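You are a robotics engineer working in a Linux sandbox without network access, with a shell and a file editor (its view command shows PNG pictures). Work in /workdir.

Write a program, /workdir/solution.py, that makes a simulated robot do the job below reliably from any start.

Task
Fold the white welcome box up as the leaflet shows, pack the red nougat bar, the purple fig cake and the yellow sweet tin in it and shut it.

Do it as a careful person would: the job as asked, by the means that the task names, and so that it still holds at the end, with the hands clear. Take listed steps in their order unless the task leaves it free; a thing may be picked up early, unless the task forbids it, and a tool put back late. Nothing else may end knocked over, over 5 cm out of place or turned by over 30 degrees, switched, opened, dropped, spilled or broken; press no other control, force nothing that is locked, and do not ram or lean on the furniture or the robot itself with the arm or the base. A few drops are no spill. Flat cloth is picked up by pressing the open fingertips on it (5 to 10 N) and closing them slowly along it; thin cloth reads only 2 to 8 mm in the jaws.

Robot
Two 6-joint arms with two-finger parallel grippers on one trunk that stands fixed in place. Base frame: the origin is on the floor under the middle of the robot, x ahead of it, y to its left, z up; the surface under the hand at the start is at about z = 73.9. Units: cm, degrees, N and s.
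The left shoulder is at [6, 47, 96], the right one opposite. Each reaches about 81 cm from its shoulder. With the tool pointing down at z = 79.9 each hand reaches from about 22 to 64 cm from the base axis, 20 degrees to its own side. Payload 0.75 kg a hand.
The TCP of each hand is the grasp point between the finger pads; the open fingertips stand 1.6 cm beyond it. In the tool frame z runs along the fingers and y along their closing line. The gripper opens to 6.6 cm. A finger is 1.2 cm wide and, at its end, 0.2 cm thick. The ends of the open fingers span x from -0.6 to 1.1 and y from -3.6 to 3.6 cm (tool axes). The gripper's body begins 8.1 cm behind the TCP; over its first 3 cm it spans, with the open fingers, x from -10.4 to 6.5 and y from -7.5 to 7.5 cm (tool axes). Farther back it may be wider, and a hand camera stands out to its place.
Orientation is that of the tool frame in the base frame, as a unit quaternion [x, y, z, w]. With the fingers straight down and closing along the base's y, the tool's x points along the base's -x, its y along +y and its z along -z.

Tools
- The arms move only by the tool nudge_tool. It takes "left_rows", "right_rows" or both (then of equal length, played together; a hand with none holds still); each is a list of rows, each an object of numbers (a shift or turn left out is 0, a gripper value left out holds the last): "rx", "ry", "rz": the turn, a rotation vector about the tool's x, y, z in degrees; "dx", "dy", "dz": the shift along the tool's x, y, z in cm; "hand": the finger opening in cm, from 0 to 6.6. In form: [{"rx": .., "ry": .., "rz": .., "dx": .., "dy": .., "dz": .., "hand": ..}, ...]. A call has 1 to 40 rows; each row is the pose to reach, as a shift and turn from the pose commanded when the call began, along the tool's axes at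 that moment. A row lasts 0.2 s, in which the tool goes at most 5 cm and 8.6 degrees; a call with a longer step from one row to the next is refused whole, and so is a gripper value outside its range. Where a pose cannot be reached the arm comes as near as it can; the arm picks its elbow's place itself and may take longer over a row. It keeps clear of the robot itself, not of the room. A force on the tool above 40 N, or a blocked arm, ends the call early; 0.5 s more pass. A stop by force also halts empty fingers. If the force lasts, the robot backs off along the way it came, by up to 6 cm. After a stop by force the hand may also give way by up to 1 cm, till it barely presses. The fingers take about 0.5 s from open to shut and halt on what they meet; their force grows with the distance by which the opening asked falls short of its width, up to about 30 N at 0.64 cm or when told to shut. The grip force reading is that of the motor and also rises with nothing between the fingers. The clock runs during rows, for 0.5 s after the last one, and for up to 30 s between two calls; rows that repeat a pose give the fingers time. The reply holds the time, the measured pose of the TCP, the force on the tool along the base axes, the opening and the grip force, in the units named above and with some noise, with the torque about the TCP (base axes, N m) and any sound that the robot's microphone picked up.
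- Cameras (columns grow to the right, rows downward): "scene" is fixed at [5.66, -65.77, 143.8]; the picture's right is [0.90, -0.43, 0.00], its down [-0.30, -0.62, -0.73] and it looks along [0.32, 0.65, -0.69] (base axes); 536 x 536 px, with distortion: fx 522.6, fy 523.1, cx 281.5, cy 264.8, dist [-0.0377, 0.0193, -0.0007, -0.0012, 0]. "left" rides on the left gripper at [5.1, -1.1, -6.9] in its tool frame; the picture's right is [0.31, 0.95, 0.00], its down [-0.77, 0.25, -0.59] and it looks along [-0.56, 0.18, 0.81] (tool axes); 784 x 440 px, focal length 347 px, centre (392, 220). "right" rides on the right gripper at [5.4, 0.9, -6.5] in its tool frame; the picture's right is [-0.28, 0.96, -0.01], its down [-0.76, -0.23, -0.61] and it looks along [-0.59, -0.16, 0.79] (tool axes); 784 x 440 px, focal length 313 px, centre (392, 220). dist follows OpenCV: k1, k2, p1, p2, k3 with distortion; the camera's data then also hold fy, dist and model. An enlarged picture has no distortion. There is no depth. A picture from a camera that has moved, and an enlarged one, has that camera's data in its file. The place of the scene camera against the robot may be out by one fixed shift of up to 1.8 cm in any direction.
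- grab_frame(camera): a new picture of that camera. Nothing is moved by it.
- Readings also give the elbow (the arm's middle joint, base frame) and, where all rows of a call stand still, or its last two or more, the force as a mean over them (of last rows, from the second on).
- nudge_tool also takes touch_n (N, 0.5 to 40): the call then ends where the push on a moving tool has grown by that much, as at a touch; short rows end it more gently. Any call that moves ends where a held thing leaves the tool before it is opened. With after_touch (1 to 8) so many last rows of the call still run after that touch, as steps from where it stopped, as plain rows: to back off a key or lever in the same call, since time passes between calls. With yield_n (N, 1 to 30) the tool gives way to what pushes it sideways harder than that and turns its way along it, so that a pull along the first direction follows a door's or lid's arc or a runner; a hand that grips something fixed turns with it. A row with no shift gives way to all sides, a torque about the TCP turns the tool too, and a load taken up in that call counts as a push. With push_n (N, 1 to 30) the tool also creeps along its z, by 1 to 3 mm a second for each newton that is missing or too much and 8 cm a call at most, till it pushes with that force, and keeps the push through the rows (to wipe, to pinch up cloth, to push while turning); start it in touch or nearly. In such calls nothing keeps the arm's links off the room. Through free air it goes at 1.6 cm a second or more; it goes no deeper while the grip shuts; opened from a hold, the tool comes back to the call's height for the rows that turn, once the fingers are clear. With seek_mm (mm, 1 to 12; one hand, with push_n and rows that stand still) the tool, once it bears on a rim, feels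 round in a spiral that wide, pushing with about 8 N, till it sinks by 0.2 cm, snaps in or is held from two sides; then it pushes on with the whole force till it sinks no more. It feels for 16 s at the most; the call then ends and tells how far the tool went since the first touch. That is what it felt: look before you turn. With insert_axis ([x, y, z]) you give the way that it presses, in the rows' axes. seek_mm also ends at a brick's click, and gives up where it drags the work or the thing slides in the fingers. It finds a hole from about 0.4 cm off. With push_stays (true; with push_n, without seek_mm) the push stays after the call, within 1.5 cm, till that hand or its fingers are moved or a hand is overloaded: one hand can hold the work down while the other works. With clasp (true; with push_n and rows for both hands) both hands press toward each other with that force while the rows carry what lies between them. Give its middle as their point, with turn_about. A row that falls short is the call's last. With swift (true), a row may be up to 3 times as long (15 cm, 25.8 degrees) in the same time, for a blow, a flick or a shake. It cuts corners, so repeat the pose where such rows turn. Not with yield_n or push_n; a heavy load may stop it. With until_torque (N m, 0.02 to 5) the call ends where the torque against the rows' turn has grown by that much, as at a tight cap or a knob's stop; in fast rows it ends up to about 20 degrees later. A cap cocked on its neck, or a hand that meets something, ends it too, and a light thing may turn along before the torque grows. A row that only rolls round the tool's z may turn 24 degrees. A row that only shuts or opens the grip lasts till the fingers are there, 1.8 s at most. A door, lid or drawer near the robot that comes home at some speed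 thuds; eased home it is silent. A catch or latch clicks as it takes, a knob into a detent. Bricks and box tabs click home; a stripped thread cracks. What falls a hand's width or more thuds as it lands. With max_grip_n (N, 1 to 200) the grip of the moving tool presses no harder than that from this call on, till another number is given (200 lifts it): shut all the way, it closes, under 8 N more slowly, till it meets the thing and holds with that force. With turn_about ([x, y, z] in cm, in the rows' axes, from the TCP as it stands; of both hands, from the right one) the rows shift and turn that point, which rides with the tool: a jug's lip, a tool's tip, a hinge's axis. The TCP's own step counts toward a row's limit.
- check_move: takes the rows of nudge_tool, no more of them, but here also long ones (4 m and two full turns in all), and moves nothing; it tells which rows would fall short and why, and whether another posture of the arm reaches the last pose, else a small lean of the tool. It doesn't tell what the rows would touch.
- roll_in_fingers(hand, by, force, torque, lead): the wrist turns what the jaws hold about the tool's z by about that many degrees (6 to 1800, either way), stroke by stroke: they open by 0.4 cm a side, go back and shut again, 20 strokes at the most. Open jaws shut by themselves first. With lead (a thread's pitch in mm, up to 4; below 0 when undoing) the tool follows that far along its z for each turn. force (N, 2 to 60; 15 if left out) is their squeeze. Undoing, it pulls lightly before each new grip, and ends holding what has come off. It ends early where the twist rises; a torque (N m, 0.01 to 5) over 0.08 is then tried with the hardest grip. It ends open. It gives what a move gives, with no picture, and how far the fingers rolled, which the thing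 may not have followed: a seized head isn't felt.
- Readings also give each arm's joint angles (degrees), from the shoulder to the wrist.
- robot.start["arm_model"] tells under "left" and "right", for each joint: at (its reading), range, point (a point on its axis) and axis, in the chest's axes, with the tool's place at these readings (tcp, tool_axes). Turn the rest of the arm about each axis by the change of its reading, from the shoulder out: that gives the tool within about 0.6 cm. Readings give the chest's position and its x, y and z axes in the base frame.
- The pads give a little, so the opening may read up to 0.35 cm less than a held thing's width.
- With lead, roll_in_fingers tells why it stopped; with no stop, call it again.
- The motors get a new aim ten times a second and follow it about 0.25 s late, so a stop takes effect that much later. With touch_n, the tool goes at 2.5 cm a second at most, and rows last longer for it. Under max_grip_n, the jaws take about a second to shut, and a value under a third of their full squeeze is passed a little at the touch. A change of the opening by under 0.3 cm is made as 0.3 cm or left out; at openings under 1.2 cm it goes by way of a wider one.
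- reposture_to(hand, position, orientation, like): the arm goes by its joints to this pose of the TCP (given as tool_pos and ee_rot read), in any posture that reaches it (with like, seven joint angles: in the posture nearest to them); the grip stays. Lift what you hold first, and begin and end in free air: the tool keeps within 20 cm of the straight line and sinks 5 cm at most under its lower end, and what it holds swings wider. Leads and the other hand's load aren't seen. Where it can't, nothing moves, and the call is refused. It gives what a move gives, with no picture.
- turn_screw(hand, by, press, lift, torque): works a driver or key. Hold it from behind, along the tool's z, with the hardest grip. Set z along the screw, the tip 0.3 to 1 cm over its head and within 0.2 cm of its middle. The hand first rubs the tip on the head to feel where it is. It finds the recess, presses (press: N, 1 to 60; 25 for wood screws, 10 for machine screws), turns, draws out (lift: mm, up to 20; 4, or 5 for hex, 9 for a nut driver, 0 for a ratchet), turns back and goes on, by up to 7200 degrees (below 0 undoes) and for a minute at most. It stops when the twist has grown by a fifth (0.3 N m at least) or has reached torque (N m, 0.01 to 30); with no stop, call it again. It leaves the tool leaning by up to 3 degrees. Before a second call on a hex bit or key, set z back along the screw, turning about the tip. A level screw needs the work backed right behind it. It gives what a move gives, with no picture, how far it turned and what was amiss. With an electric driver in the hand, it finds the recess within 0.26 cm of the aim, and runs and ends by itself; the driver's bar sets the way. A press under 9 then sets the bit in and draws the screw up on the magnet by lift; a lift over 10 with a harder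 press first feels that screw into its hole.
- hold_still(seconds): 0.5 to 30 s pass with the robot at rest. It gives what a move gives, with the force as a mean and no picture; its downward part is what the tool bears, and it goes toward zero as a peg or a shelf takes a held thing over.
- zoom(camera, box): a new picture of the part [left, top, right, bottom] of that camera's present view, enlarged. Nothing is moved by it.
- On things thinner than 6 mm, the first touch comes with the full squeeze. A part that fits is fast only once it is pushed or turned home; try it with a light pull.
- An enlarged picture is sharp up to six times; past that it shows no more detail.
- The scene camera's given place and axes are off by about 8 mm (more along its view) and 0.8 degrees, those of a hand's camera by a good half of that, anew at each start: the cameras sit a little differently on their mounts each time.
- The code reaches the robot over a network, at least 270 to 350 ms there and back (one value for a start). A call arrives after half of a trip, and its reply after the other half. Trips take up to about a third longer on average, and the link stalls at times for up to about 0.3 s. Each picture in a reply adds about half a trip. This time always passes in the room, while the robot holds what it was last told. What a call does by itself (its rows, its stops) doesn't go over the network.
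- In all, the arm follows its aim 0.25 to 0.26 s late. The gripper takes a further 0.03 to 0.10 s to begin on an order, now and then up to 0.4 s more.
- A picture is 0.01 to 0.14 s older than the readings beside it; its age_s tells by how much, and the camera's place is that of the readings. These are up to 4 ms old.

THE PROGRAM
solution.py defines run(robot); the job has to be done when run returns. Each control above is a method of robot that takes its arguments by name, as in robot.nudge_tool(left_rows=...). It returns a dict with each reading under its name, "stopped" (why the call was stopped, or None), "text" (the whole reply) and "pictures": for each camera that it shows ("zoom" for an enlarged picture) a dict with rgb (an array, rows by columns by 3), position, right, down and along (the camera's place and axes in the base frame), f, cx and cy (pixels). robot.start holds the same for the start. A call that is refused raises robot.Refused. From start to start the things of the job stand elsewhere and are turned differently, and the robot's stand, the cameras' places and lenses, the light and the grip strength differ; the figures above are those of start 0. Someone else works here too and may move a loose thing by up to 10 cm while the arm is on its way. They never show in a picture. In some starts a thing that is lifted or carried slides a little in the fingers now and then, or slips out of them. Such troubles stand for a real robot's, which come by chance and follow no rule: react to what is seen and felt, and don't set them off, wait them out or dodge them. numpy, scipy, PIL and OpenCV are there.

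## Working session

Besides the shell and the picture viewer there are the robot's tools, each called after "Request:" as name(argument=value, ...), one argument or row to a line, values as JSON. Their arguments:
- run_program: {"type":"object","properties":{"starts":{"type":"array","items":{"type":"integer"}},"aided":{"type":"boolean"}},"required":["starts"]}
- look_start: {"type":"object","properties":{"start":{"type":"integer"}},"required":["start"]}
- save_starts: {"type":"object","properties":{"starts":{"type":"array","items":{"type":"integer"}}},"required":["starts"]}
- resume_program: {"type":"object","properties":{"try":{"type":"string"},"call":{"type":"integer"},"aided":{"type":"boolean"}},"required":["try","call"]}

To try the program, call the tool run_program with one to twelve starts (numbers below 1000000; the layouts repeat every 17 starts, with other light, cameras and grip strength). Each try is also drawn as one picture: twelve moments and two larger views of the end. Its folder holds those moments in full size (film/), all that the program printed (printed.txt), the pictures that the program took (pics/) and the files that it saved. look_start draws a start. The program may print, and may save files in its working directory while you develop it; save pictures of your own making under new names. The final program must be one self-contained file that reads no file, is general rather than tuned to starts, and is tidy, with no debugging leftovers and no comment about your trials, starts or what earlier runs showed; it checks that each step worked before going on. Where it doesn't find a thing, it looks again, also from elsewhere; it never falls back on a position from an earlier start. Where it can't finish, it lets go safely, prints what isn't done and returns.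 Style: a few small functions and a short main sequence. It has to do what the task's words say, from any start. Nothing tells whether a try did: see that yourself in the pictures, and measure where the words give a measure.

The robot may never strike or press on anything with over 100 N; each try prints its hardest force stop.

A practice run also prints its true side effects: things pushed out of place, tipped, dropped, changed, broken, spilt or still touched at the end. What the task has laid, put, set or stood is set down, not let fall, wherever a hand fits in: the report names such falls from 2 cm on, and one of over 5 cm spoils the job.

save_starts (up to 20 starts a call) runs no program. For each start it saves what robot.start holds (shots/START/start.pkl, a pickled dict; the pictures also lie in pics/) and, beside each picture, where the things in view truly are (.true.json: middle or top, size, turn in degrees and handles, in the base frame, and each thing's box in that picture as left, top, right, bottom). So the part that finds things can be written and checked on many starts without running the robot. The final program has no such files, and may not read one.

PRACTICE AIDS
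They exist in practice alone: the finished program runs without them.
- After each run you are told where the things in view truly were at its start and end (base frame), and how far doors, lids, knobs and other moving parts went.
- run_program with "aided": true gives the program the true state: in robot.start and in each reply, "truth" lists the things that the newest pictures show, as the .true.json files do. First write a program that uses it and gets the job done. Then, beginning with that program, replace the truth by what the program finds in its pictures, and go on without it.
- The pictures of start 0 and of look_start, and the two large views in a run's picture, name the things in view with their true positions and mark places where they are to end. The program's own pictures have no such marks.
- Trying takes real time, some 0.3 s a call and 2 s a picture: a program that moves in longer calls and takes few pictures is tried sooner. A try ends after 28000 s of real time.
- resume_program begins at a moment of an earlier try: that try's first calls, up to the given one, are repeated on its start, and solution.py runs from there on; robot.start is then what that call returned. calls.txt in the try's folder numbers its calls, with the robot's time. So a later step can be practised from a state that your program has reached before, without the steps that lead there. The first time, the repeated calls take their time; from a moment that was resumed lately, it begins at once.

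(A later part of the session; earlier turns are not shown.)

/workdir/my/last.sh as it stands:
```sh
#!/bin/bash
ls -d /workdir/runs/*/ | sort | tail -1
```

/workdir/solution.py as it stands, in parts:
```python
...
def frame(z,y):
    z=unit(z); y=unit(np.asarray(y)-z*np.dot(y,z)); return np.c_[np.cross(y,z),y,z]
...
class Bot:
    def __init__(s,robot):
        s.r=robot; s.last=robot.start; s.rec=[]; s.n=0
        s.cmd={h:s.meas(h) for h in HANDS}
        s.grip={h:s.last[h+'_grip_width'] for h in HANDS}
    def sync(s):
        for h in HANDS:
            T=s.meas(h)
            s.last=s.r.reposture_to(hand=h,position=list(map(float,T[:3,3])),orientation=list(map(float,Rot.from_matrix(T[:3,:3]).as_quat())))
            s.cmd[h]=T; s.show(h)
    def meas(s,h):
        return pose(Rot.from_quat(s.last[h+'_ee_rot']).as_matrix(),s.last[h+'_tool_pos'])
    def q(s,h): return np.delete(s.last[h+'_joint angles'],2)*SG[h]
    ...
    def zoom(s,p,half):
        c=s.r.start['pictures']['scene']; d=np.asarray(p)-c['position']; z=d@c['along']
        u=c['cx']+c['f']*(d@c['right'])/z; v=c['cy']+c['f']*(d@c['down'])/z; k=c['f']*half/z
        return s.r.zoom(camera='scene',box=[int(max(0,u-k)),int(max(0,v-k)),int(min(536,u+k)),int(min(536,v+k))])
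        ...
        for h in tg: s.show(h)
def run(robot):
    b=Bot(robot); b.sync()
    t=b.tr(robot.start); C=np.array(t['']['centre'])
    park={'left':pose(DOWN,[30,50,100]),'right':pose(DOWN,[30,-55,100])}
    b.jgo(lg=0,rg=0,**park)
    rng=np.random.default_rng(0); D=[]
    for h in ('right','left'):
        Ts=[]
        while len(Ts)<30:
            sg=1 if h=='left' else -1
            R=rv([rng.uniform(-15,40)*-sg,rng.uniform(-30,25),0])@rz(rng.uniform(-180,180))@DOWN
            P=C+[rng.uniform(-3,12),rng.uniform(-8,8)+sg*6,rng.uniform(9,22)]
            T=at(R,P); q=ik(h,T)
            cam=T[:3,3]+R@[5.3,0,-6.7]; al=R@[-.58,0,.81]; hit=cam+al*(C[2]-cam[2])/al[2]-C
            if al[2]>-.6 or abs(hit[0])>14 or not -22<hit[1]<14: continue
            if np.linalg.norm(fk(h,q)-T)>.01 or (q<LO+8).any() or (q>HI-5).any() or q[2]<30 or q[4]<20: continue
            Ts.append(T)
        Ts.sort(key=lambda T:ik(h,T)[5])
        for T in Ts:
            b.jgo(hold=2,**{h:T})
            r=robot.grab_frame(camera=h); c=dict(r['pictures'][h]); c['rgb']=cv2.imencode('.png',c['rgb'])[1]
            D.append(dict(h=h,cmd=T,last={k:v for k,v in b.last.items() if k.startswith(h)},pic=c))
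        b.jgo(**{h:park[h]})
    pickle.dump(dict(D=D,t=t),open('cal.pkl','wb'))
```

View /workdir/my/m.png

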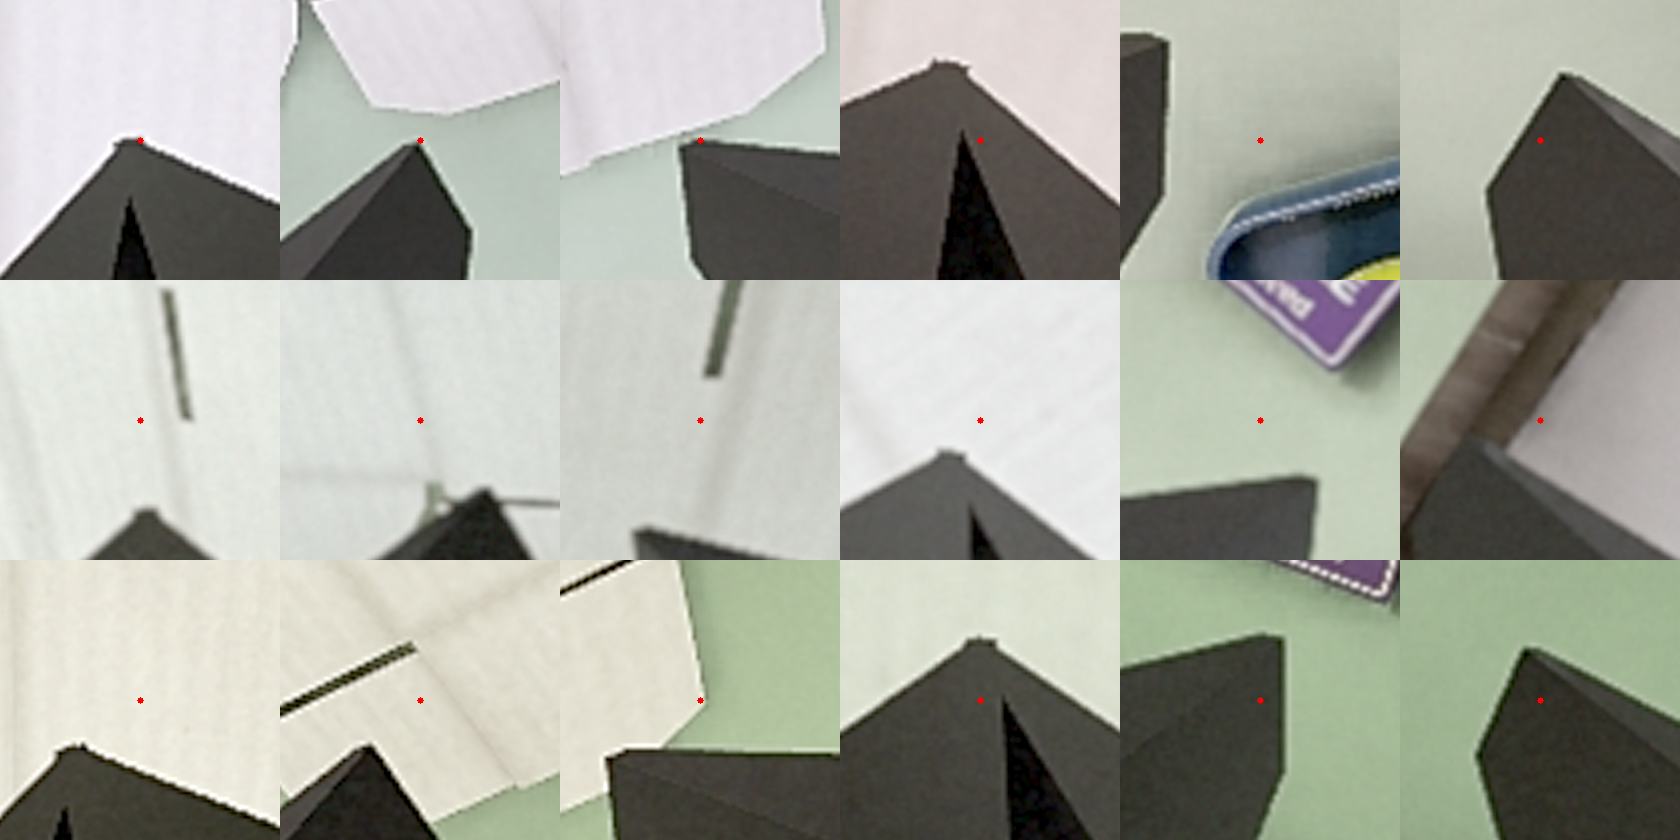

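```bash
cd /workdir && mkdir -p src && cat > src/a_geom.py <<'EOF'
"""Fold the welcome box, pack the three sweets and shut it.  Units: cm, degrees, N."""
import cv2
import numpy as np
from scipy.optimize import least_squares
from scipy.spatial.transform import Rotation

HANDS = ('left', 'right')
UP = np.array([0, 0, 1.])
inv, norm = np.linalg.inv, np.linalg.norm


class Failed(Exception):
    """A step could not be done."""


# ---------------------------------------------------------------- geometry

def pose(R=np.eye(3), p=(0, 0, 0)):
    T = np.eye(4)
    T[:3, :3], T[:3, 3] = R, p
    return T


def rot(x=0., y=0., z=0.):
    """Rotation matrix of a rotation vector."""
    return cv2.Rodrigues(np.radians([x, y, z]).astype(float))[0]


def rotvec(R):
    return np.degrees(Rotation.from_matrix(R[:3, :3]).as_rotvec())


def twist(x):
    """Pose of a rotation vector and a shift."""
    return pose(rot(*x[:3]), x[3:6])


def unit(v):
    return np.asarray(v, float) / norm(v)


def sin(a):
    return np.sin(np.radians(a))


def cos(a):
    return np.cos(np.radians(a))


def atan2(y, x):
    return np.degrees(np.arctan2(y, x))


def acos(x):
    return np.degrees(np.arccos(np.clip(x, -1, 1)))


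def wrap(a, period=360):
    return (a + period / 2) % period - period / 2


def apply(T, points):
    return np.asarray(points, float) @ T[:3, :3].T + T[:3, 3]


def shifted(T, by):
    return pose(T[:3, :3], T[:3, 3] + by)


def blend(A, B, t):
    turn = rotvec(A[:3, :3].T @ B[:3, :3])
    return pose(A[:3, :3] @ rot(*t * turn), A[:3, 3] + t * (B[:3, 3] - A[:3, 3]))


def aim(along, camera):
    """Tool orientation with the fingers along one direction and the camera toward another."""
    z = unit(along)
    x = unit(np.asarray(camera) - z * np.dot(camera, z))
    return np.c_[x, np.cross(z, x), z]


EOF
cat > src/b_arm.py <<'EOF'
# ---------------------------------------------------------------- arms

UPPER_ARM, FOREARM, WRIST_TO_TCP = np.array([5.955, 0, 30]), 30., 19.974
LINK_TO_TOOL = np.array([[0, 0, 1.], [0, 1, 0], [-1, 0, 0]])
TIP = np.array([0.25, 0, 1.6])                  # middle of the fingertips in the tool frame
OPEN = 6.6
COMPLIANCE = np.array([1.0, 0.2, 0.22, 0.7, 1.3, 4.])       # degrees per N m, joint by joint


def chain(q):
    """Joint axes, points on them and the tool pose, all relative to the shoulder."""
    upper = rot(z=q[0]) @ rot(y=q[1])
    fore = upper @ rot(y=q[2] - 90) @ rot(x=q[3])
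    hand = fore @ rot(y=q[4]) @ rot(x=q[5])
    elbow = upper @ UPPER_ARM
    wrist = elbow + FOREARM * fore[:, 0]
    axes = np.array([UP, upper[:, 1], upper[:, 1], fore[:, 0], fore[:, 1], hand[:, 0]])
    points = np.array([0 * UP, 0 * UP, elbow, wrist, wrist, wrist])
    return axes, points, pose(hand @ LINK_TO_TOOL, wrist + WRIST_TO_TCP * hand[:, 0])


def solve_joints(T):
    """Elbow-up joint angles for a tool pose relative to the shoulder."""
    w = T[:3, 3] - WRIST_TO_TCP * T[:3, 2]
    a, b, d = norm(UPPER_ARM), FOREARM, norm(w)
    crank = atan2(UPPER_ARM[0], UPPER_ARM[2])
    waist = atan2(w[1], w[0])
    shoulder = acos(w[2] / d) - acos((a * a + d * d - b * b) / (2 * a * d)) - crank
    elbow = 180 - acos((a * a + b * b - d * d) / (2 * a * b)) + crank
    M = (rot(z=waist) @ rot(y=shoulder + elbow - 90)).T @ T[:3, :3] @ LINK_TO_TOOL.T
    return np.array([waist, shoulder, elbow,
                     atan2(M[1, 0], -M[2, 0]), acos(M[0, 0]), atan2(M[0, 1], M[0, 2])])


def servo_offsets(q, push):
    """What to add to an aim against weight and a wanted push, and the joints' dead bands."""
    axes, points, tool = chain(q)
    elbow, wrist = points[2], points[3]

    def torque(at, force, joints):
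        return np.sum(np.cross(at - points, force) * axes, 1) * (np.arange(6) < joints) / 100

    weight = (torque(0.68 * elbow, -7.75 * UP, 2) + torque(0.38 * elbow + 0.62 * wrist, -7.15 * UP, 3)
              + torque(wrist + tool[:3, :3] @ [-1, 0, 8.5], -8.35 * UP, 6))
    load = torque(apply(tool, TIP), push, 6)
    sag = weight * [0, 0.139, 0.135, 0.5, 0.4, 0]
    band = np.array([0.03, 0.105 * abs(weight[1]), 0.36, 0.15, 0.15, 0.05])
    return COMPLIANCE * load - sag, band


class Key:
    """A key frame of a hand: fingertip pose, finger opening and the force to press with."""

    def __init__(self, T, grip=None, push=(0, 0, 0)):
        self.T, self.grip, self.push = T, grip, np.asarray(push, float)


class Arm:
    """One arm: its readings, its calibration and the pose last commanded."""

    def __init__(self, name, start):
        model = start['arm_model'][name]
        self.name = name
        self.shoulder = np.round(np.add(start['chest position'], model['point'][1]), 1)
        self.limits = np.delete(model['range'], 2, 0)
        self.errors = np.zeros(15)              # joint zeros, shoulder shift, tool turn and shift
        self.tip = TIP.copy()
        self.read(start)
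        self.mount = inv(self.tool) @ camera_pose(start['pictures'][name])
        self.command, self.direction = self.tool, np.zeros(6)
        self.goal, self.grip, self.push = self.q, self.width, np.zeros(3)

    def read(self, reply):
        self.tool = pose(Rotation.from_quat(reply[self.name + '_ee_rot']).as_matrix(),
                         reply[self.name + '_tool_pos'])
        self.q = solve_joints(shifted(self.tool, -self.shoulder))
        self.width = reply[self.name + '_grip_width']

    def true_tool(self, q, errors=None):
        e = self.errors if errors is None else errors
        return shifted(chain(q + e[:6])[2] @ twist(e[9:]), self.shoulder + e[6:9])

    def tip_pose(self, q=None):
        return self.true_tool(self.q if q is None else q) @ pose(p=self.tip)

    def camera(self):
        return self.true_tool(self.q) @ self.mount

    def joints_for(self, T):
        e = self.errors
        tool = shifted(T @ pose(p=-self.tip) @ inv(twist(e[9:])), -self.shoulder - e[6:9])
        return solve_joints(tool) - e[:6]

    def allows(self, q, margin=1.5):
        inside = (q > self.limits[:, 0] + margin) & (q < self.limits[:, 1] - margin)
        return inside.all() and q[2] > 14 + margin and q[4] > 3 + margin

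    def reaches(self, T, margin=4):
        return self.allows(self.joints_for(T), margin)

    def aim_at(self, q, push, trim=0):
        """The pose to command so that the soft joints come to rest at q."""
        self.direction = np.clip(self.direction + (q - self.goal) / 0.1, -1, 1)
        self.goal, self.push = q, push
        offset, band = servo_offsets(q, push)
        return shifted(chain(q + offset + band * self.direction + trim)[2], self.shoulder)


class Rig:
    """Both arms and the cameras."""

    def __init__(self, robot):
        self.robot = robot
        self.arms = {h: Arm(h, robot.start) for h in HANDS}
        for arm in self.arms.values():
            self.anchor(arm)

    def read(self, reply):
        self.reply = reply
        for arm in self.arms.values():
            arm.read(reply)

    def anchor(self, arm):
        """Command the present pose outright, so that later shifts count from a known one."""
        T = arm.command = arm.tool
        self.read(self.robot.reposture_to(hand=arm.name, position=T[:3, 3].tolist(),
                                          orientation=Rotation.from_matrix(T[:3, :3]).as_quat().tolist()))

    def picture(self, camera):
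        return self.robot.grab_frame(camera=camera)['pictures'][camera]

    def move(self, speed=2., joints=False, rest=1, **keys):
        """Go through key frames, the hands in step: in straight lines or joint by joint."""
        keys = {h: [k if isinstance(k, Key) else Key(k) for k in (ks if isinstance(ks, list) else [ks])]
                for h, ks in keys.items()}
        plan = {h: [(self.arms[h].goal, self.arms[h].push, self.arms[h].grip)] for h in keys}
        for i in range(max(map(len, keys.values()))):
            now = {h: ks[min(i, len(ks) - 1)] for h, ks in keys.items()}
            for h, rows in self.between({h: plan[h][-1] for h in keys}, now, speed, joints).items():
                plan[h] += rows
        for h in keys:
            if not all(self.arms[h].allows(q) for q, _, _ in plan[h][1:]):
                raise Failed(f'the {h} arm cannot reach a pose')
        self.send({h: [(self.arms[h].aim_at(q, push), grip) for q, push, grip in rows[1:] + rows[-1:] * rest]
                   for h, rows in plan.items()})

    def between(self, states, keys, speed, joints):
        """Rows of (joints, push, opening) from one state of each hand to its next key frame."""
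        def state(h, t):
            arm, key, (q, push, grip) = self.arms[h], keys[h], states[h]
            if joints:
                q = q + t * (arm.joints_for(key.T) - q)
            else:
                q = arm.joints_for(blend(arm.tip_pose(q), key.T, t))
            return q, push + t * (key.push - push), grip if key.grip is None else grip + t * (key.grip - grip)

        count = 1
        for h in keys:
            probe = [state(h, t)[0] for t in np.linspace(0, 1, 5)]
            for a, b in zip(probe, probe[1:]):
                step = inv(self.arms[h].tip_pose(a)) @ self.arms[h].tip_pose(b)
                count = max(count, 4 * norm(step[:3, 3]) / speed, 4 * abs(b - a).max() / 12,
                            4 * norm(rotvec(step)) / min(7, 2 + 3 * speed))
        count = int(np.ceil(count - 0.01))
        return {h: [state(h, (i + 1) / count) for i in range(count)] for h in keys}

    def send(self, rows):
        """Play rows of (commanded pose, opening)."""
        hands, played, last = list(rows), [], [self.arms[h].command for h in rows]
        for row in zip(*rows.values()):
            steps = [inv(A) @ B for A, (B, _) in zip(last, row)]
            n = 1 + int(max(max(norm(D[:3, 3]) / 4.9, norm(rotvec(D)) / 7.8) for D in steps))
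            played += [[(blend(A, B, (i + 1) / n), grip) for A, (B, grip) in zip(last, row)] for i in range(n)]
            last = [T for T, _ in row]
        while played:
            origin = [inv(self.arms[h].command) for h in hands]
            call = {h + '_rows': [] for h in hands}
            for _ in range(min(40, len(played))):
                steps = [O @ T for O, (T, _) in zip(origin, played[0])]
                if max(norm(rotvec(D)) for D in steps) > 80:
                    break
                for h, D, (T, grip) in zip(hands, steps, played.pop(0)):
                    values = map(float, [*D[:3, 3], *rotvec(D), np.clip(grip, 0, OPEN)])
                    call[h + '_rows'].append(dict(zip(('dx', 'dy', 'dz', 'rx', 'ry', 'rz', 'hand'), values)))
                    self.arms[h].command, self.arms[h].grip = T, grip
            self.read(self.robot.nudge_tool(**call))
            if self.reply['stopped']:
                reason = self.reply['stopped']
                for arm in self.arms.values():
                    self.anchor(arm)
                    arm.goal, arm.push = arm.q, np.zeros(3)
                raise Failed(reason)

    def settle(self, *hands, within=0.12):
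        """Trim the aims until the fingertips rest where they were sent."""
        arms, trim = [self.arms[h] for h in hands], {h: np.zeros(6) for h in hands}
        for _ in range(3):
            rows = {}
            for arm in arms:
                if norm((arm.tip_pose() - arm.tip_pose(arm.goal))[:3, 3]) > within:
                    miss = arm.goal - arm.q
                    miss[abs(miss) < 0.08] = 0
                    back = miss * arm.direction < 0
                    trim[arm.name] = np.where(back, 0, trim[arm.name] + 0.9 * np.clip(miss, -0.8, 0.8))
                    arm.direction = np.where(miss != 0, np.sign(miss), arm.direction)
                    rows[arm.name] = [(arm.aim_at(arm.goal, arm.push, trim[arm.name]), arm.grip)] * 2
            if not rows:
                return
            self.send(rows)


EOF
cat > src/c_box.py <<'EOF'
# ---------------------------------------------------------------- the box
# Box frame: origin in the middle of the floor's card, y toward the front wall, z up.
# A name that ends in + or - tells on which side of x = 0 the panel lies.

HALF = 0.15                                     # half the thickness of the card


def cutting_pattern():
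    """For each panel of the flat blank: its parent, a point on its crease, the crease's axis, its outline."""
    def both(half):
        return half + [(-x, y) for x, y in half[::-1]]

    panels = {
        'floor': (None, None, None, both([(8.15, -8.65), (8.15, 8.65)])),
        'front': ('floor', (0, 8.65), (1, 0), both([(8.17, 8.65), (8.32, 9.2), (8.32, 13.76)])),
        'top': ('front', (0, 13.76), (1, 0), both([(7.9, 13.76), (7.86, 14.45)])),
        'inner': ('top', (0, 14.45), (1, 0), both([(7.86, 14.45), (7.55, 19.23), (6.2, 19.23), (6.03, 19.54),
                                                   (2.92, 19.54), (2.76, 19.23)])),
        'back': ('floor', (0, -8.65), (-1, 0), both([(8.2, -13.75), (8.2, -8.65)])),
        'lid': ('back', (0, -13.75), (-1, 0), both([(7.87, -30.05), (7.87, -13.75)])),
        'flap': ('lid', (0, -30.05), (-1, 0), both([(6.13, -34.32), (7.31, -30.05)]))}
    outlines = {
        'side': [(8.15, -8.33), (13.3, -8.33), (13.3, 8.33), (8.15, 8.33)],
        'front ear': [(13.1, 8.33), (13.1, 12.3), (12.1, 14.29), (8.52, 14.29), (8.52, 8.33)],
        'back ear': [(8.53, -8.33), (8.53, -13.99), (12.12, -13.99), (13.12, -11.98), (13.12, -8.33)],
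        'wing': [(7.68, -29.3), (7.91, -29.27), (12.11, -27.62), (12.11, -18.94), (11.33, -17.29),
                 (10.44, -16.01), (9.52, -15.02), (8.65, -14.43), (7.68, -14.29)]}
    for s, n in ((1, '+'), (-1, '-')):
        creases = {'side': ('floor', (s * 8.15, 0), (0, -s)), 'front ear': ('side' + n, (0, 8.33), (1, 0)),
                   'back ear': ('side' + n, (0, -8.33), (-1, 0)), 'wing': ('lid', (s * 7.68, 0), (0, -s))}
        for name, outline in outlines.items():
            panels[name + n] = (*creases[name], [(s * x, y) for x, y in outline][::s])
    return panels


PANELS = cutting_pattern()
NAMES = list(PANELS)
SLOTS = [[(x - 1.84, 7.82), (x - 1.84, 8.29), (x + 1.84, 8.29), (x + 1.84, 7.82)] for x in (-4.5, 4.5)]


def panel_frames(folds):
    """The poses that take each panel from the flat blank to its place, given the creases' angles."""
    frames = {'floor': np.eye(4)}
    for name, (parent, point, axis, _) in list(PANELS.items())[1:]:
        R, p = rot(*folds.get(name, 0) * np.array(axis)), np.array([*point, 0.])
        frames[name] = frames[parent] @ pose(R, p - R @ p)
    return np.array([frames[name] for name in NAMES])


def within_outline(outline, points):
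    A = np.array(outline)
    B, x, y = np.roll(A, -1, 0), points[:, :1], points[:, 1:2]
    slope = (B[:, 0] - A[:, 0]) / (B[:, 1] - A[:, 1] + 1e-12)
    return (((A[:, 1] > y) != (B[:, 1] > y)) & (x < A[:, 0] + slope * (y - A[:, 1]))).sum(1) % 2 == 1


def cut_edges(spacing=0.3):
    """Points on the cut edges of both faces: their panels, places, tangents and outward normals."""
    found = []
    loops = [(i, PANELS[name][3]) for i, name in enumerate(NAMES)] + [(0, slot) for slot in SLOTS]
    for panel, loop in loops:
        for a, b in zip(np.array(loop), np.roll(loop, -1, 0)):
            n, (tx, ty) = round(norm(b - a) / spacing), unit(b - a)
            points = a + np.outer((np.arange(n) + 0.5) / max(n, 1), b - a)
            if loop not in SLOTS:
                beyond = points + 0.08 * np.array([ty, -tx])
                points = points[~np.any([within_outline(p[3], beyond) for p in PANELS.values()], 0)]
            found += [(panel, *p, z, tx, ty, 0, ty, -tx, 0) for p in points for z in (HALF, -HALF)]
    found = np.array(found)
    return found[:, 0].astype(int), found[:, 1:4], found[:, 4:7], found[:, 7:]


EDGE_PANEL, EDGE_POINT, EDGE_TANGENT, EDGE_NORMAL = cut_edges()


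def edge_points(frames, which=slice(None), offset=0):
    F = frames[EDGE_PANEL[which]]
    return np.einsum('nij,nj->ni', F[:, :3, :3], EDGE_POINT[which] + offset) + F[:, :3, 3]


def edges_in_sight(frames, eye):
    """Indices of the edge points that face the eye and that no other panel hides."""
    points = edge_points(frames)
    facing = np.sum(frames[EDGE_PANEL, :3, 2] * (eye - points), 1) * np.sign(EDGE_POINT[:, 2])
    seen = facing > 0.1 * norm(eye - points, axis=1)
    for i, name in enumerate(NAMES):
        p, e = apply(inv(frames[i]), points), apply(inv(frames[i]), eye)
        for z in (HALF, -HALF):
            t = (z - p[:, 2]) / (e[2] - p[:, 2] + 1e-9)
            k = np.flatnonzero(seen & (t > 0.002) & (t < 1) & (EDGE_PANEL != i))
            seen[k[within_outline(PANELS[name][3], p[k] + t[k, None] * (e - p[k]))]] = False
    return np.flatnonzero(seen)


EOF
cat > src/d_see.py <<'EOF'
# ---------------------------------------------------------------- seeing

def camera_pose(picture):
    U, _, V = np.linalg.svd(np.c_[picture['right'], picture['down'], picture['along']])
    return pose(U @ V, picture['position'])


def sample(image, pixels):
    return cv2.remap(image, np.float32(pixels - 0.5), None, cv2.INTER_LINEAR, borderMode=cv2.BORDER_REPLICATE)


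class View:
    """A picture with the pose of its camera."""

    def __init__(self, picture, T):
        self.T, self.f, self.centre = T, picture['f'], np.array([picture['cx'], picture['cy']])
        self.rgb = cv2.GaussianBlur(np.float32(picture['rgb']), (0, 0), 0.7)
        self.size = np.array(self.rgb.shape[1::-1])
        r, g, b = np.moveaxis(np.log(self.rgb + 25), 2, 0)
        self.green = g - (r + b) / 2
        self.white = (r + b) / 2 - np.clip(self.green, -0.15, 0.3)
        black = np.uint8((self.rgb.max(2) < 60) & (self.green < 0.09))
        self.robot = cv2.dilate(cv2.morphologyEx(black, cv2.MORPH_OPEN, np.ones((15, 15))), np.ones((7, 7))) > 0

    def project(self, points, T=None):
        d = apply(inv(self.T if T is None else T), points)
        return self.centre + self.f * d[..., :2] / np.maximum(d[..., 2:], 1e-3)

    def on_plane(self, pixels, z):
        rays = np.c_[(pixels - self.centre) / self.f, np.ones(len(pixels))] @ self.T[:3, :3].T
        return self.T[:3, 3] + rays * ((z - self.T[2, 3]) / np.minimum(rays[:, 2:], -0.05))

    def shows(self, pixels):
        """Whether pixels lie in the picture and off the robot's own black parts."""
        inside = (abs(pixels - self.size / 2) < self.size / 2 - 3).all(-1)
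        u, v = np.moveaxis(np.where(inside[..., None], pixels, 0).astype(int), -1, 0)
        return inside & ~self.robot[v, u]

    def edge_pixels(self, frames, which, T=None):
        """Where edge points lie in the picture, and their outward normals there."""
        at, along, out = (self.project(edge_points(frames, which, 0.05 * d), T)
                          for d in (0, EDGE_TANGENT[which], EDGE_NORMAL[which]))
        normal = (along - at)[:, ::-1] * [1, -1]
        normal /= norm(normal, axis=1)[:, None] + 1e-9
        return at, normal * np.sign(np.sum(normal * (out - at), 1))[:, None]

    def find_edges(self, pixels, normals, reach):
        """How far along each normal the white ends, and how clearly."""
        s = np.arange(-1.5 * reach - 1.5, 1.5 * reach + 1.6, 0.5)
        profile = sample(self.white, pixels[:, None] + normals[:, None] * s[:, None])
        drop, s = (profile[:, :-4] - profile[:, 4:]) / 2, s[3:-3]
        before, here, after = drop[:, :-2], drop[:, 1:-1], drop[:, 2:]
        peak = (here > before) & (here >= after)
        best = np.arange(len(pixels)), (np.minimum(here, 0.12) * peak * np.exp(-0.5 * (s / reach) ** 2)).argmax(1)
        fine = np.clip((before - after)[best] / ((before - 2 * here + after)[best] - 1e-9), -1, 1) / 4
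        return s[best[1]] + fine, np.clip((here[best] - 0.025) / 0.04, 0, 1) * peak[best]

    def edge_maps(self, blur):
        """For 16 directions, how near each pixel is to an edge where the white ends in that direction."""
        smooth = cv2.GaussianBlur(self.white, (0, 0), 0.8)
        gx, gy = cv2.Sobel(smooth, -1, 1, 0) / 8, cv2.Sobel(smooth, -1, 0, 1) / 8
        slope = np.hypot(gx, gy) + 1e-6
        strength = np.clip((slope - 0.015) / 0.04, 0, 1) * ~self.robot
        maps = [np.float32(strength * (gx * cos(a) + gy * sin(a) < -0.9 * slope)) for a in np.arange(16) * 22.5]
        return np.array([cv2.GaussianBlur(cv2.dilate(m, np.ones((2 * blur - 1,) * 2)), (0, 0), blur) for m in maps])

    def edge_match(self, maps, pixels, normals):
        shown = self.shows(pixels)
        u, v = np.moveaxis(np.where(shown[..., None], pixels, 0).astype(int), -1, 0)
        return maps[np.round(atan2(normals[..., 1], normals[..., 0]) / 22.5).astype(int) % 16, v, u] * shown, shown


def fit_edges(views, model, x, spread, reaches=(12, 9, 7, 5, 4, 3, 2, 1.5, 1.5)):
    """Fit model(x) = (panel frames, camera poses) to the cut edges in the views, x being 0 +- spread beforehand.

    Returns x, its information matrix, and for each panel how many of its points fit and how many were in sight."""
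    prior = np.diag(1 / np.asarray(spread, float) ** 2)
    for reach in reaches:
        frames, cameras = model(x)
        nudged = [model(x + 0.01 * d) for d in np.eye(len(x))]
        J, miss, clear, panel = [np.zeros((0, len(x)))], [[]], [[]], [[]]
        for i, view in enumerate(views):
            which = edges_in_sight(frames, cameras[i][:3, 3])
            which = which[view.shows(view.project(edge_points(frames, which), cameras[i]))]
            if len(which):
                at, normal = view.edge_pixels(frames, which, cameras[i])
                J.append(np.transpose([np.sum((view.project(edge_points(F, which), C[i]) - at) * normal, 1) / 0.01
                                       for F, C in nudged]))
                found = view.find_edges(at, normal, reach)
                miss, clear, panel = miss + [found[0]], clear + [found[1]], panel + [EDGE_PANEL[which]]
        J, miss, clear, panel = map(np.concatenate, (J, miss, clear, panel))
        step = np.zeros(len(x))
        for _ in range(5):
            weight = clear / (1 + ((miss - J @ step) * 2.5 / reach) ** 2) ** 2 / (reach / 2) ** 2
            information = J.T @ (J * weight[:, None])
            step = np.linalg.solve(information + prior, J.T @ (weight * miss) - prior @ x)
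        x = x + step
    fits = (clear > 0.5) & (abs(miss - J @ step) < 1.3)
    return x, information, *(np.bincount(panel.astype(int), w, len(NAMES)) for w in (fits, np.ones(len(fits))))


def find_blank(view, z):
    """Rough pose of the flat blank: its shape is matched to what is white, with green table around it."""
    grid = np.stack([*np.mgrid[-30:110:0.5, -85:75:0.5], np.full((280, 320), z)], -1)
    pixels = view.project(grid)
    known = view.shows(pixels) & (grid[..., 0] > 17) & (norm(grid[..., :2] - view.T[:2, 3], axis=2) < 60)
    lit = known & (sample(view.rgb.max(2), pixels) > 80)
    green = np.uint8(np.clip(500 * sample(view.green, pixels) + 100, 0, 255))
    split = cv2.threshold(green[lit], 0, 255, cv2.THRESH_OTSU)[0]
    card = np.float32(lit * np.where(green > split, -1, 1))
    best = (-np.inf,)
    for turn in range(-180, 180, 3):
        shape = np.zeros((161, 161), np.float32)
        for panel in PANELS.values():
            corners = (np.array(panel[3]) @ rot(z=turn)[:2, :2].T)[:, ::-1] * 2 + 80
            cv2.fillPoly(shape, [np.int32(np.round(corners * 8))], 1, shift=3)
        shape = 3 * shape - 2 * cv2.dilate(shape, np.ones((11, 11)))
        _, score, _, (j, i) = cv2.minMaxLoc(cv2.matchTemplate(card, shape, cv2.TM_CCORR))
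        best = max(best, (score, turn, i + 80, j + 80))
    return pose(rot(z=best[1]), grid[best[2:]])


def camera_over_blank(view, box, search):
    """The camera's pose in the flat blank's frame, its information matrix and the share of edge that fits."""
    flat, guess = panel_frames({}), inv(box) @ view.T
    which = edges_in_sight(flat, guess[:3, 3])[::2]
    at, normals = view.edge_pixels(flat, which, guess)
    near = (abs(at - view.size / 2) < view.size / 2 + 40).all(1)
    turns = np.mgrid[-1:1:17j, -1:1:17j, -1:1:7j].reshape(3, -1).T * search
    rays = apply(inv(guess), EDGE_POINT[which[near]]) @ Rotation.from_rotvec(np.radians(turns)).as_matrix()
    score = view.edge_match(view.edge_maps(3), view.centre + view.f * rays[..., :2] / rays[..., 2:], normals[near])[0]
    x, information, fit, seen = fit_edges([view], lambda x: (flat, [guess @ twist(x)]),
                                          np.r_[turns[score.sum(1).argmax()], 0, 0, 0], [8, 8, 8, 4, 4, 4])
    return guess @ twist(x), information, fit.sum() / max(seen.sum(), 200)


def fingertip_pixel(view, arm, side):
    """Where the corner of a fingertip that is nearest to the camera shows, against a light ground."""
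    corner = arm.tip + [0.55, side * (arm.width / 2 + 0.05), 0]
    at, across = view.project([corner, corner + [0, 1, 0]], arm.mount)
    low = np.maximum(at.astype(int) - 70, 0)
    patch = view.rgb[low[1]:low[1] + 140, low[0]:low[0] + 140].mean(2)
    dark = np.uint8(patch < np.mean(np.percentile(patch, [3, 80])))
    _, labels, stats, _ = cv2.connectedComponentsWithStats(cv2.morphologyEx(dark, cv2.MORPH_OPEN, np.ones((9, 9))))
    body = cv2.dilate(np.uint8(labels == 1 + stats[1:, 4].argmax()), np.ones((13, 13)))
    pixels = np.argwhere(body & dark)[:, ::-1] + low + 0.5
    outward = unit(across - at)[::-1] * [1, -1]
    height = pixels @ outward
    return pixels[height > height.max() - 1.5].mean(0) + 0.7 * outward


def calibrate_tip(rig, arm):
    """Find the fingertips in the hand's own camera, open and shut."""
    seen = []
    for grip, sides in ((0, [0]), (OPEN, [-1, 1])):
        rig.move(rest=4, **{arm.name: Key(arm.tip_pose(arm.goal), grip)})
        view = View(rig.picture(arm.name), arm.camera())
        seen += [([0.55, s * (arm.width / 2 + 0.05), 0], fingertip_pixel(view, arm, s)) for s in sides]
    corners, pixels = map(np.array, zip(*seen))
    fit = least_squares(lambda tip: (view.project(corners + tip, arm.mount) - pixels).ravel(), TIP)
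    log('tip', arm.name, fit.x - TIP, fit.fun)  # DEV
    if abs(fit.fun).max() < 2 and norm(fit.x - TIP) < 2.5:
        arm.tip = fit.x
        return True
    return False


class Survey:
    """Calibrates the arms on the flat blank and finds where that lies, from the views taken so far."""
    SPREAD = np.array([0.7, 0.6, 0.6, 2, 2, 3, 0.5, 0.5, 0.5, 0.4, 0.4, 1, 0.9, 0.9, 0.9])

    def __init__(self, rig):
        self.rig, self.z, self.places, self.views = rig, 74.1, [], []

    @property
    def box(self):
        x, y, turn = self.places[-1]
        return pose(rot(z=turn), [x, y, self.z])

    def moved_to(self, box):
        self.places.append(np.array([*box[:2, 3], atan2(box[1, 0], box[0, 0])]))

    def look(self, hand, anywhere=False):
        arm = self.rig.arms[hand]
        view = View(self.rig.picture(hand), arm.camera())
        guess = find_blank(view, self.z) if anywhere else self.box
        camera, information, share = camera_over_blank(view, guess, 6)
        log('look', hand, round(share, 2), rotvec(inv(guess @ camera) @ view.T), (guess @ camera - view.T)[:3, 3])  # DEV
        if share < 0.55:
            return False
        if not self.places:
            self.moved_to(guess)
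        noise = 2 * inv(information + 1e-3 * np.eye(6)) + np.diag([0.12] * 3 + [0.05] * 3) ** 2
        self.views.append((arm, arm.q, len(self.places) - 1, camera, np.linalg.cholesky(inv(noise)).T))
        self.solve()
        return True

    def solve(self):
        def misfit(x):
            errors, places = dict(zip(HANDS, x[:30].reshape(2, 15))), x[31:].reshape(-1, 3)
            out = [x[:30] / np.tile(self.SPREAD, 2), [(x[30] - 74.1) / 1.0], (places - self.places).ravel() / 20]
            for arm, q, place, camera, weight in self.views:
                box = pose(rot(z=places[place, 2]), [*places[place, :2], x[30]])
                D = inv(box @ camera) @ arm.true_tool(q, errors[arm.name]) @ arm.mount
                r = weight @ np.r_[rotvec(D), D[:3, 3]]
                out.append(r / (1 + r @ r / 30) ** 0.25)
            return np.concatenate(out)

        arms = self.rig.arms
        x = least_squares(misfit, np.r_[arms['left'].errors, arms['right'].errors, self.z, np.ravel(self.places)],
                          method='lm', ftol=1e-4).x
        arms['left'].errors, arms['right'].errors, self.z = x[:15], x[15:30], x[30]
        self.places = list(x[31:].reshape(-1, 3))


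EOF
cat > my/dev.py <<'EOF'
# ---- development harness
import pickle, base64, time, zlib, traceback
np.set_printoptions(precision=2,suppress=True,linewidth=220)
TRUE_NAMES={'front wall':'front','wall top':'top','inner wall':'inner','back wall':'back','lid':'lid','lid flap':'flap','left side':'side+','right side':'side-','left front ear':'front ear+','right front ear':'front ear-','left back ear':'back ear+','right back ear':'back ear-','left lid wing':'wing+','right lid wing':'wing-'}
def log(*a):
    with open('log.txt','a') as f: print(*a,file=f)
class Spy:
    def __init__(s,robot,n=0): s._r=robot; s.n=n; s.start=robot.start; s.Refused=robot.Refused; s.truth=robot.start.get('truth'); s.scene=robot.start.get('pictures',{}).get('scene'); s.t=0
    def __getattr__(s,k):
        def f(**kw):
            r=getattr(s._r,k)(**kw); s.n+=1; s.truth=r.get('truth',s.truth); s.t=r.get('time',s.t)
            for l in r['text'].split('\n'):
                if any(w in l for w in ('sound','heard','click','thud','stopped')): log('   !!',s.n,l[:200])
            return r
        return f
def truth(quiet=False):
    if not SPY.truth: return {}
    t={x['name'][18:]:x for x in SPY.truth if x['name'].startswith('white')}; b=t.get('',{})
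    f={TRUE_NAMES[n]:x['now'] for n,x in t.items() if n in TRUE_NAMES}
    if not quiet: log('   TRUTH #%d %.0fs'%(SPY.n,SPY.t),b.get('centre'),wrap(b.get('yaw',180)-180),b.get('tilt'),' '.join('%s=%.0f'%(n.replace(' ear','E'),f[n]) for n in NAMES if abs(f.get(n,0))>0.9))
    return f
def show(rig,B=np.eye(4),hands=HANDS):
    for h in hands:
        a=rig.arms[h]; T=inv(B)@a.tip_pose(); log('  ',h[0],'tip',T[:3,3],'err',(T-inv(B)@a.tip_pose(a.goal))[:3,3],'F',rig.reply[h+'_contact_force'],'w',a.width,'q',np.round(a.q).astype(int))
def zoom(p,half=16):
    c=SPY.scene; d=np.asarray(p)-c['position']; z=d@c['along']
    u=c['cx']+c['f']*(d@c['right'])/z; v=c['cy']+c['f']*(d@c['down'])/z; k=c['f']*half/z
    return SPY.zoom(camera='scene',box=[int(max(0,u-k)),int(max(0,v-k)),int(min(536,u+k)),int(min(536,v+k))])
class _P(pickle.Pickler):
    def persistent_id(s,o):
        if o is SPY: return 'SPY'
        if isinstance(o,type) and globals().get(o.__name__) is o and o.__module__==Rig.__module__: return o.__name__
class _U(pickle.Unpickler):
    def persistent_load(s,k): return globals()[k]
def checkpoint(name,state):
    with open(f'ck_{name}.pkl','wb') as f: _P(f).dump((SPY.n,{k:v for k,v in SPY.scene.items() if k!='rgb'},state))
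    log('CHECKPOINT',name,'call',SPY.n,'time',SPY.t)
def restore():
    import io
    SPY.n,SPY.scene,state=_U(io.BytesIO(zlib.decompress(base64.b64decode(CK)))).load(); return state
def run(robot):
    global SPY
    SPY=Spy(robot)
    try: main(SPY)
    except Exception: log(traceback.format_exc()[-900:])
    truth()
EOF
cat > my/build.py <<'EOF'
"""build.py EXP.py [CHECKPOINT.pkl]: development build.  build.py final: the tidy program."""
import sys,glob,base64,zlib
src=''.join(open(f).read() for f in sorted(glob.glob('/workdir/src/*.py')))
if sys.argv[1]=='final':
    src=''.join(l for l in src.splitlines(True) if not l.rstrip().endswith('# DEV')).rstrip()+'\n'
else:
    src=src.replace('def run(robot)','def real_run(robot)')+open('/workdir/my/dev.py').read()+open(sys.argv[1]).read()
    if len(sys.argv)>2: src+='\nCK=%r\n'%base64.b64encode(zlib.compress(open(sys.argv[2],'rb').read()))
compile(src,'solution.py','exec')
open('/workdir/solution.py','w').write(src)
EOF
cat > my/env.py <<'EOF'
import glob as _g
exec(compile(''.join(open(f).read() for f in sorted(_g.glob('/workdir/src/*.py')))+open('/workdir/my/dev.py').read(),'/workdir/solution.py','exec'))
log=print
import json
from PIL import Image
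def loadpic(f):
    c=json.load(open(f[:-4]+'.json')); c={k:(np.array(v) if isinstance(v,list) else v) for k,v in c.items()}; c['rgb']=np.array(Image.open(f).convert('RGB')); return c
class _S: pass
SPY=_S()
def loadck(f): return _U(open(f,'rb')).load()[2]
EOF
cat > my/e1.py <<'EOF'
def looking(arm,target,eye,camera):
    R=aim(np.subtract(target,eye),camera)@rot(z=90)
    return pose(R,eye)@inv(arm.mount)@pose(p=arm.tip)
def main(robot):
    rig=Rig(robot); sv=Survey(rig); L,R=rig.arms['left'],rig.arms['right']
    rig.move(speed=4,joints=True,left=pose(aim(-UP,[-1,0,0]),[30,40,100]),right=Key(looking(R,[38,-18,74],[33,-20,116],[-1,0,0]),OPEN))
    t=time.process_time(); sv.look('right',True); log(sv.places,time.process_time()-t)
    for h,s in (('right',-1),('left',1)):
        arm=rig.arms[h]; first=h=='left'; tip=False
        Ts=[]
        for az,tilt,hgt in ((180,0,24),(90,20,14),(270,0,14),(0,0,16),(135,10,12),(225,25,10),(45,0,14),(315,30,10),(180,35,10),(90,40,12),(270,40,8)):
            Rt=aim([0.2*cos(az)+.1,0.2*sin(az)-s*np.tan(np.radians(tilt)),-1],[cos(az),sin(az),0]); al=Rt@arm.mount[:3,2]; cam=Rt@(arm.mount[:3,3]-TIP)
            p=np.array([0,s*2,0])-cam-al*(hgt+cam[2])/-al[2]*0.8; p[2]=hgt
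            T=sv.box@pose(Rt,p)
            if arm.reaches(T) and al[2]<-.5 and T[0,3]>24: Ts.append(T)
        Ts=Ts[:1]+sorted(Ts[1:],key=lambda T:arm.joints_for(T)[5]); log(len(Ts))
        for T in Ts:
            rig.move(speed=4,joints=True,rest=2,**{h:Key(T,OPEN)}); show(rig,sv.box,[h])
            sv.look(h,first); first=False
        rig.move(speed=4,joints=True,**{h:sv.box@pose(aim(-UP,[-1,0,0]),[0,0,7])}); calibrate_tip(rig,arm)
        rig.move(speed=4,joints=True,**{h:pose(aim(-UP,[-1,0,0]),[32,s*35,95])})
        log(arm.errors,sv.places,sv.z)
    checkpoint('cal',(rig,sv))
EOF
python3 my/build.py my/e1.py
```

```text
(no output)
```

Request:
run_program(
  starts=[11],
  aided=true,
)

```text
start 11: the program ran to its end; ended at 130 s after 63 calls; force stops 0; side effects: none; picture: runs/008_start11/film.png
truly, at the start (base frame, cm): white welcome box middle [31.9, -5.5, 73.8], turned -180.0 degrees; red nougat bar middle [23.4, 24.8, 74.6], turned -79.0 degrees; white welcome box inside top [31.9, -5.7, 74.0], turned -180.0 degrees; purple fig cake middle [32.1, 43.4, 74.7], turned -91.0 degrees; yellow sweet tin middle [33.0, 29.5, 74.7], turned 93.0 degrees; white welcome box left side middle [42.6, -5.5, 73.8], turned to -0.0 degrees (shut 90.0, open 0.0); white welcome box front wall middle [31.9, 5.7, 73.8], turned to -0.0 degrees (shut 90.0, open 0.0); white welcome box left front ear middle [42.6, 5.7, 73.8], turned to -0.0 degrees (shut 90.0, open 0.0); white welcome box wall top middle [31.9, 8.6, 73.8], turned to -0.0 degrees (shut 90.0, open 0.0); white welcome box back wall middle [31.9, -16.8, 73.8], turned to -0.0 degrees (shut 90.0, open 0.0); white welcome box right side middle [21.2, -5.5, 73.8], turned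 to -0.0 degrees (shut 90.0, open 0.0); white welcome box left back ear middle [42.6, -16.7, 73.8], turned to 0.0 degrees (shut 90.0, open 0.0); white welcome box inner wall middle [31.9, 11.4, 73.8], turned to -0.0 degrees (shut 90.0, open 0.0); white welcome box right front ear middle [21.2, 5.7, 73.8], turned to -0.0 degrees (shut 90.0, open 0.0); tennis ball middle [55.2, 31.5, 77.4], turned 118.0 degrees; white welcome box right back ear middle [21.2, -16.7, 73.8], turned to 0.0 degrees (shut 90.0, open 0.0)
truly, at the end (base frame, cm): white welcome box middle [31.9, -5.5, 73.8], turned -180.0 degrees; red nougat bar middle [23.4, 24.8, 74.6], turned -79.0 degrees; white welcome box inside top [31.9, -5.7, 74.0], turned -180.0 degrees; purple fig cake middle [32.1, 43.4, 74.7], turned -91.0 degrees; white welcome box lid flap middle [31.9, -37.7, 73.8], turned to 0.0 degrees (shut 90.0, open 0.0); white welcome box lid middle [31.9, -27.5, 73.8], turned to 0.0 degrees (shut 90.0, open 0.0); white welcome box left lid wing middle [41.6, -27.8, 73.8], turned to 0.0 degrees (shut 90.0, open 0.0); white welcome box right lid wing middle [22.2, -27.8, 73.8], turned to 0.0 degrees (shut 90.0, open 0.0); white welcome box back wall middle [31.9, -16.8, 73.8], turned to -0.0 degrees (shut 90.0, open 0.0); tennis ball middle [55.2, 31.5, 77.4], turned 118.0 degrees; white welcome box left back ear middle [42.6, -16.7, 73.8], turned to 0.0 degrees (shut 90.0, open 0.0); white welcome box right back ear middle [21.2, -16.7, 73.8], turned to 0.0 degrees (shut 90.0, open 0.0); blue trinket dish middle [55.2, 31.5, 74.7], turned -62.0 degrees; white welcome box inner wall middle [31.9, 11.4, 73.8], turned to -0.0 degrees (shut 90.0, open 0.0); white welcome box wall top middle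 [31.9, 8.6, 73.8], turned to -0.0 degrees (shut 90.0, open 0.0); white welcome box front wall middle [31.9, 5.7, 73.8], turned to -0.0 degrees (shut 90.0, open 0.0)
truly, parts that move: white welcome box left side turns from 90 (shut) to 0 (open) degrees: -0 at the start, -0 to -0 on the way, -0 at the end; white welcome box front wall turns from 90 (shut) to 0 (open) degrees: -0 at the start, -0 to -0 on the way, -0 at the end; white welcome box left front ear turns from 90 (shut) to 0 (open) degrees: -0 at the start, -0 to -0 on the way, -0 at the end; white welcome box wall top turns from 90 (shut) to 0 (open) degrees: -0 at the start, -0 to -0 on the way, -0 at the end; white welcome box back wall turns from 90 (shut) to 0 (open) degrees: -0 at the start, -0 to -0 on the way, -0 at the end; white welcome box right side turns from 90 (shut) to 0 (open) degrees: -0 at the start, -0 to -0 on the way, -0 at the end; white welcome box left back ear turns from 90 (shut) to 0 (open) degrees: 0 at the start, 0 to 0 on the way, 0 at the end; white welcome box inner wall turns from 90 (shut) to 0 (open) degrees: -0 at the start, -0 to -0 on the way, -0 at the end
```

```bash
cd /workdir && d=$(my/last.sh); cat $d/log.txt | cut -c1-150; tail -1 $d/calls.txt
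```

```text
look right 0.99 [-1.68  1.67 -0.16] [1.22 1.38 0.79]
[array([31.63, -6.01, -0.17])] 0.5851431730000001
9
   r tip [ 1.43 -1.58 13.91] err [ 0.07  0.02 -0.09] F [8.2, 8.3, -2.5] w 6.59 q [ 49  15 110  29  30 114]
look right 0.84 [ 0.24  0.54 -0.4 ] [ 0.77 -0.48 -0.21]
   r tip [ 3.66 -1.68 13.86] err [ 0.06 -0.02 -0.04] F [-4.8, -6.3, 0.8] w 6.59 q [  58   22   94  -10   48 -163]
look right 0.82 [ 0.96 -0.41  0.05] [ 0.34  0.46 -0.29]
   r tip [ 3.64 -5.07 15.32] err [ 0.06 -0.06 -0.09] F [5.7, 9.9, -3.8] w 6.59 q [  59   19   96  -18   55 -113]
look right 0.97 [ 0.15 -0.33 -0.37] [ 0.22  0.34 -0.03]
   r tip [  1.53 -11.49   9.81] err [-0.05  0.04 -0.13] F [6.6, 7.0, -4.3] w 6.59 q [  46    8  128   21   16 -111]
look right 0.96 [0.05 0.2  0.14] [-0.09  0.4   0.21]
   r tip [-2.36 -5.82 14.34] err [ 0.06  0.   -0.03] F [-4.8, -9.4, -0.5] w 6.59 q [ 63  23  90 -12  72 -23]
look right 0.91 [ 0.17  0.18 -0.25] [-0.22 -0.14 -0.01]
   r tip [-3.67 -5.97 10.41] err [-0.07  0.   -0.06] F [6.6, 9.2, -4.3] w 6.59 q [ 52  14 115  20  37  -7]
look right 0.89 [ 0.05 -0.06 -0.2 ] [-0.07  0.06  0.07]
   r tip [-2.61 -4.37 10.47] err [-0.11  0.06 -0.04] F [0.6, 1.5, 4.2] w 6.59 q [ 45  15 121  55  31  -3]
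look right 0.97 [ 0.05 -0.72 -0.11] [-0.02 -0.15 -0.15]
   r tip [ 2.06 -4.23 12.19] err [-0.09  0.07 -0.08] F [6.9, 6.9, -5.7] w 6.59 q [ 40  15 124  83  28  54]
look right 0.89 [-0.25 -0.04  0.11] [ 0.01 -0.18  0.03]
   r tip [-0.24 -0.32 12.21] err [ 0.13 -0.03  0.03] F [-5.6, -7.3, -0.3] w 6.59 q [53 22 99 16 45 87]
look right 0.81 [-0.16 -0.13 -0.19] [-0.04 -0.17  0.  ]
tip right [ 0.16 -0.05 -0.25] [-0.07  0.03 -0.07 -0.37  0.13  0.31]
[ 0.    0.47 -0.03  0.95  2.41  0.34  0.   -0.    0.12 -0.06 -0.22  0.04  0.01  0.07  0.05] [array([30.72, -5.56,  0.79])] 73.60561930436897
8
   l tip [-3.31 14.07 13.95] err [ 0.07  0.   -0.05] F [-3.6, 7.0, 0.7] w 6.59 q [-62  16 103   1  50  27]
look left 0.89 [-1.56 -2.84 -2.11] [-0.45 -6.05 -0.65]
   l tip [ 0.58 -3.73 13.73] err [ 0.19  0.06 -0.17] F [-6.9, 18.0, -1.9] w 6.59 q [ -66   51   41   -2   75 -159]
look left 0.95 [-0.55 -0.64 -0.14] [-1.99  0.02 -0.17]
   l tip [-3.5   1.11  9.85] err [-0.17 -0.04 -0.01] F [6.9, -11.0, -3.6] w 6.59 q [-60  31  90 -31  35 -84]
look left 0.84 [-0.16 -0.24 -0.14] [ 0.11 -0.2   0.05]
   l tip [-0.35  1.72  7.73] err [-0.14 -0.02 -0.18] F [1.6, -1.1, 1.8] w 6.59 q [-55  32 102 -82  19 -76]
look left 0.83 [ 0.01  1.06 -0.38] [-0.56 -0.34  0.03]
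   l tip [-6.44  6.19 11.81] err [ 0.2   0.03 -0.17] F [-3.6, 10.0, -0.7] w 6.59 q [-66  32  78  -7  68 -24]
look left 0.82 [ 0.6   0.21 -0.22] [-0.09 -0.13 -0.27]
   l tip [-6.35  4.8   9.87] err [-0.06 -0.02 -0.04] F [5.3, -9.3, -4.5] w 6.59 q [-59  23 106 -50  29 -25]
look left 0.86 [-0.15 -0.46  0.15] [ 0.17 -0.11  0.11]
   l tip [ 1.35  7.12 13.89] err [ 0.14  0.04 -0.13] F [-5.9, 11.5, -1.5] w 6.59 q [-64  39  63  12  80  63]
look left 0.92 [-0.21 -0.14 -0.13] [-0.28 -0.21  0.07]
   l tip [ 4.43  3.63 15.89] err [-0.1  -0.14 -0.07] F [-7.8, 12.6, -1.3] w 6.59 q [-62  42  53  12  78 112]
look left 0.91 [0.72 0.2  0.49] [ 0.29 -0.03 -0.16]
tip left [ 0.99 -0.47 -0.87] [-0.4  -0.02  0.46 -0.95 -0.09  1.1 ]
[-1.02 -0.18  0.24  3.32  0.37  1.97 -0.41 -0.19 -0.11 -0.29  0.32  0.22 -0.89  0.38  0.89] [array([31.36, -5.48,  0.5 ])] 73.68499849303753
CHECKPOINT cal call 63 time 129.6
   TRUTH #63 130s [31.9, -5.5, 73.8] 0.0 0 
63 129.6 s nudge_tool
```

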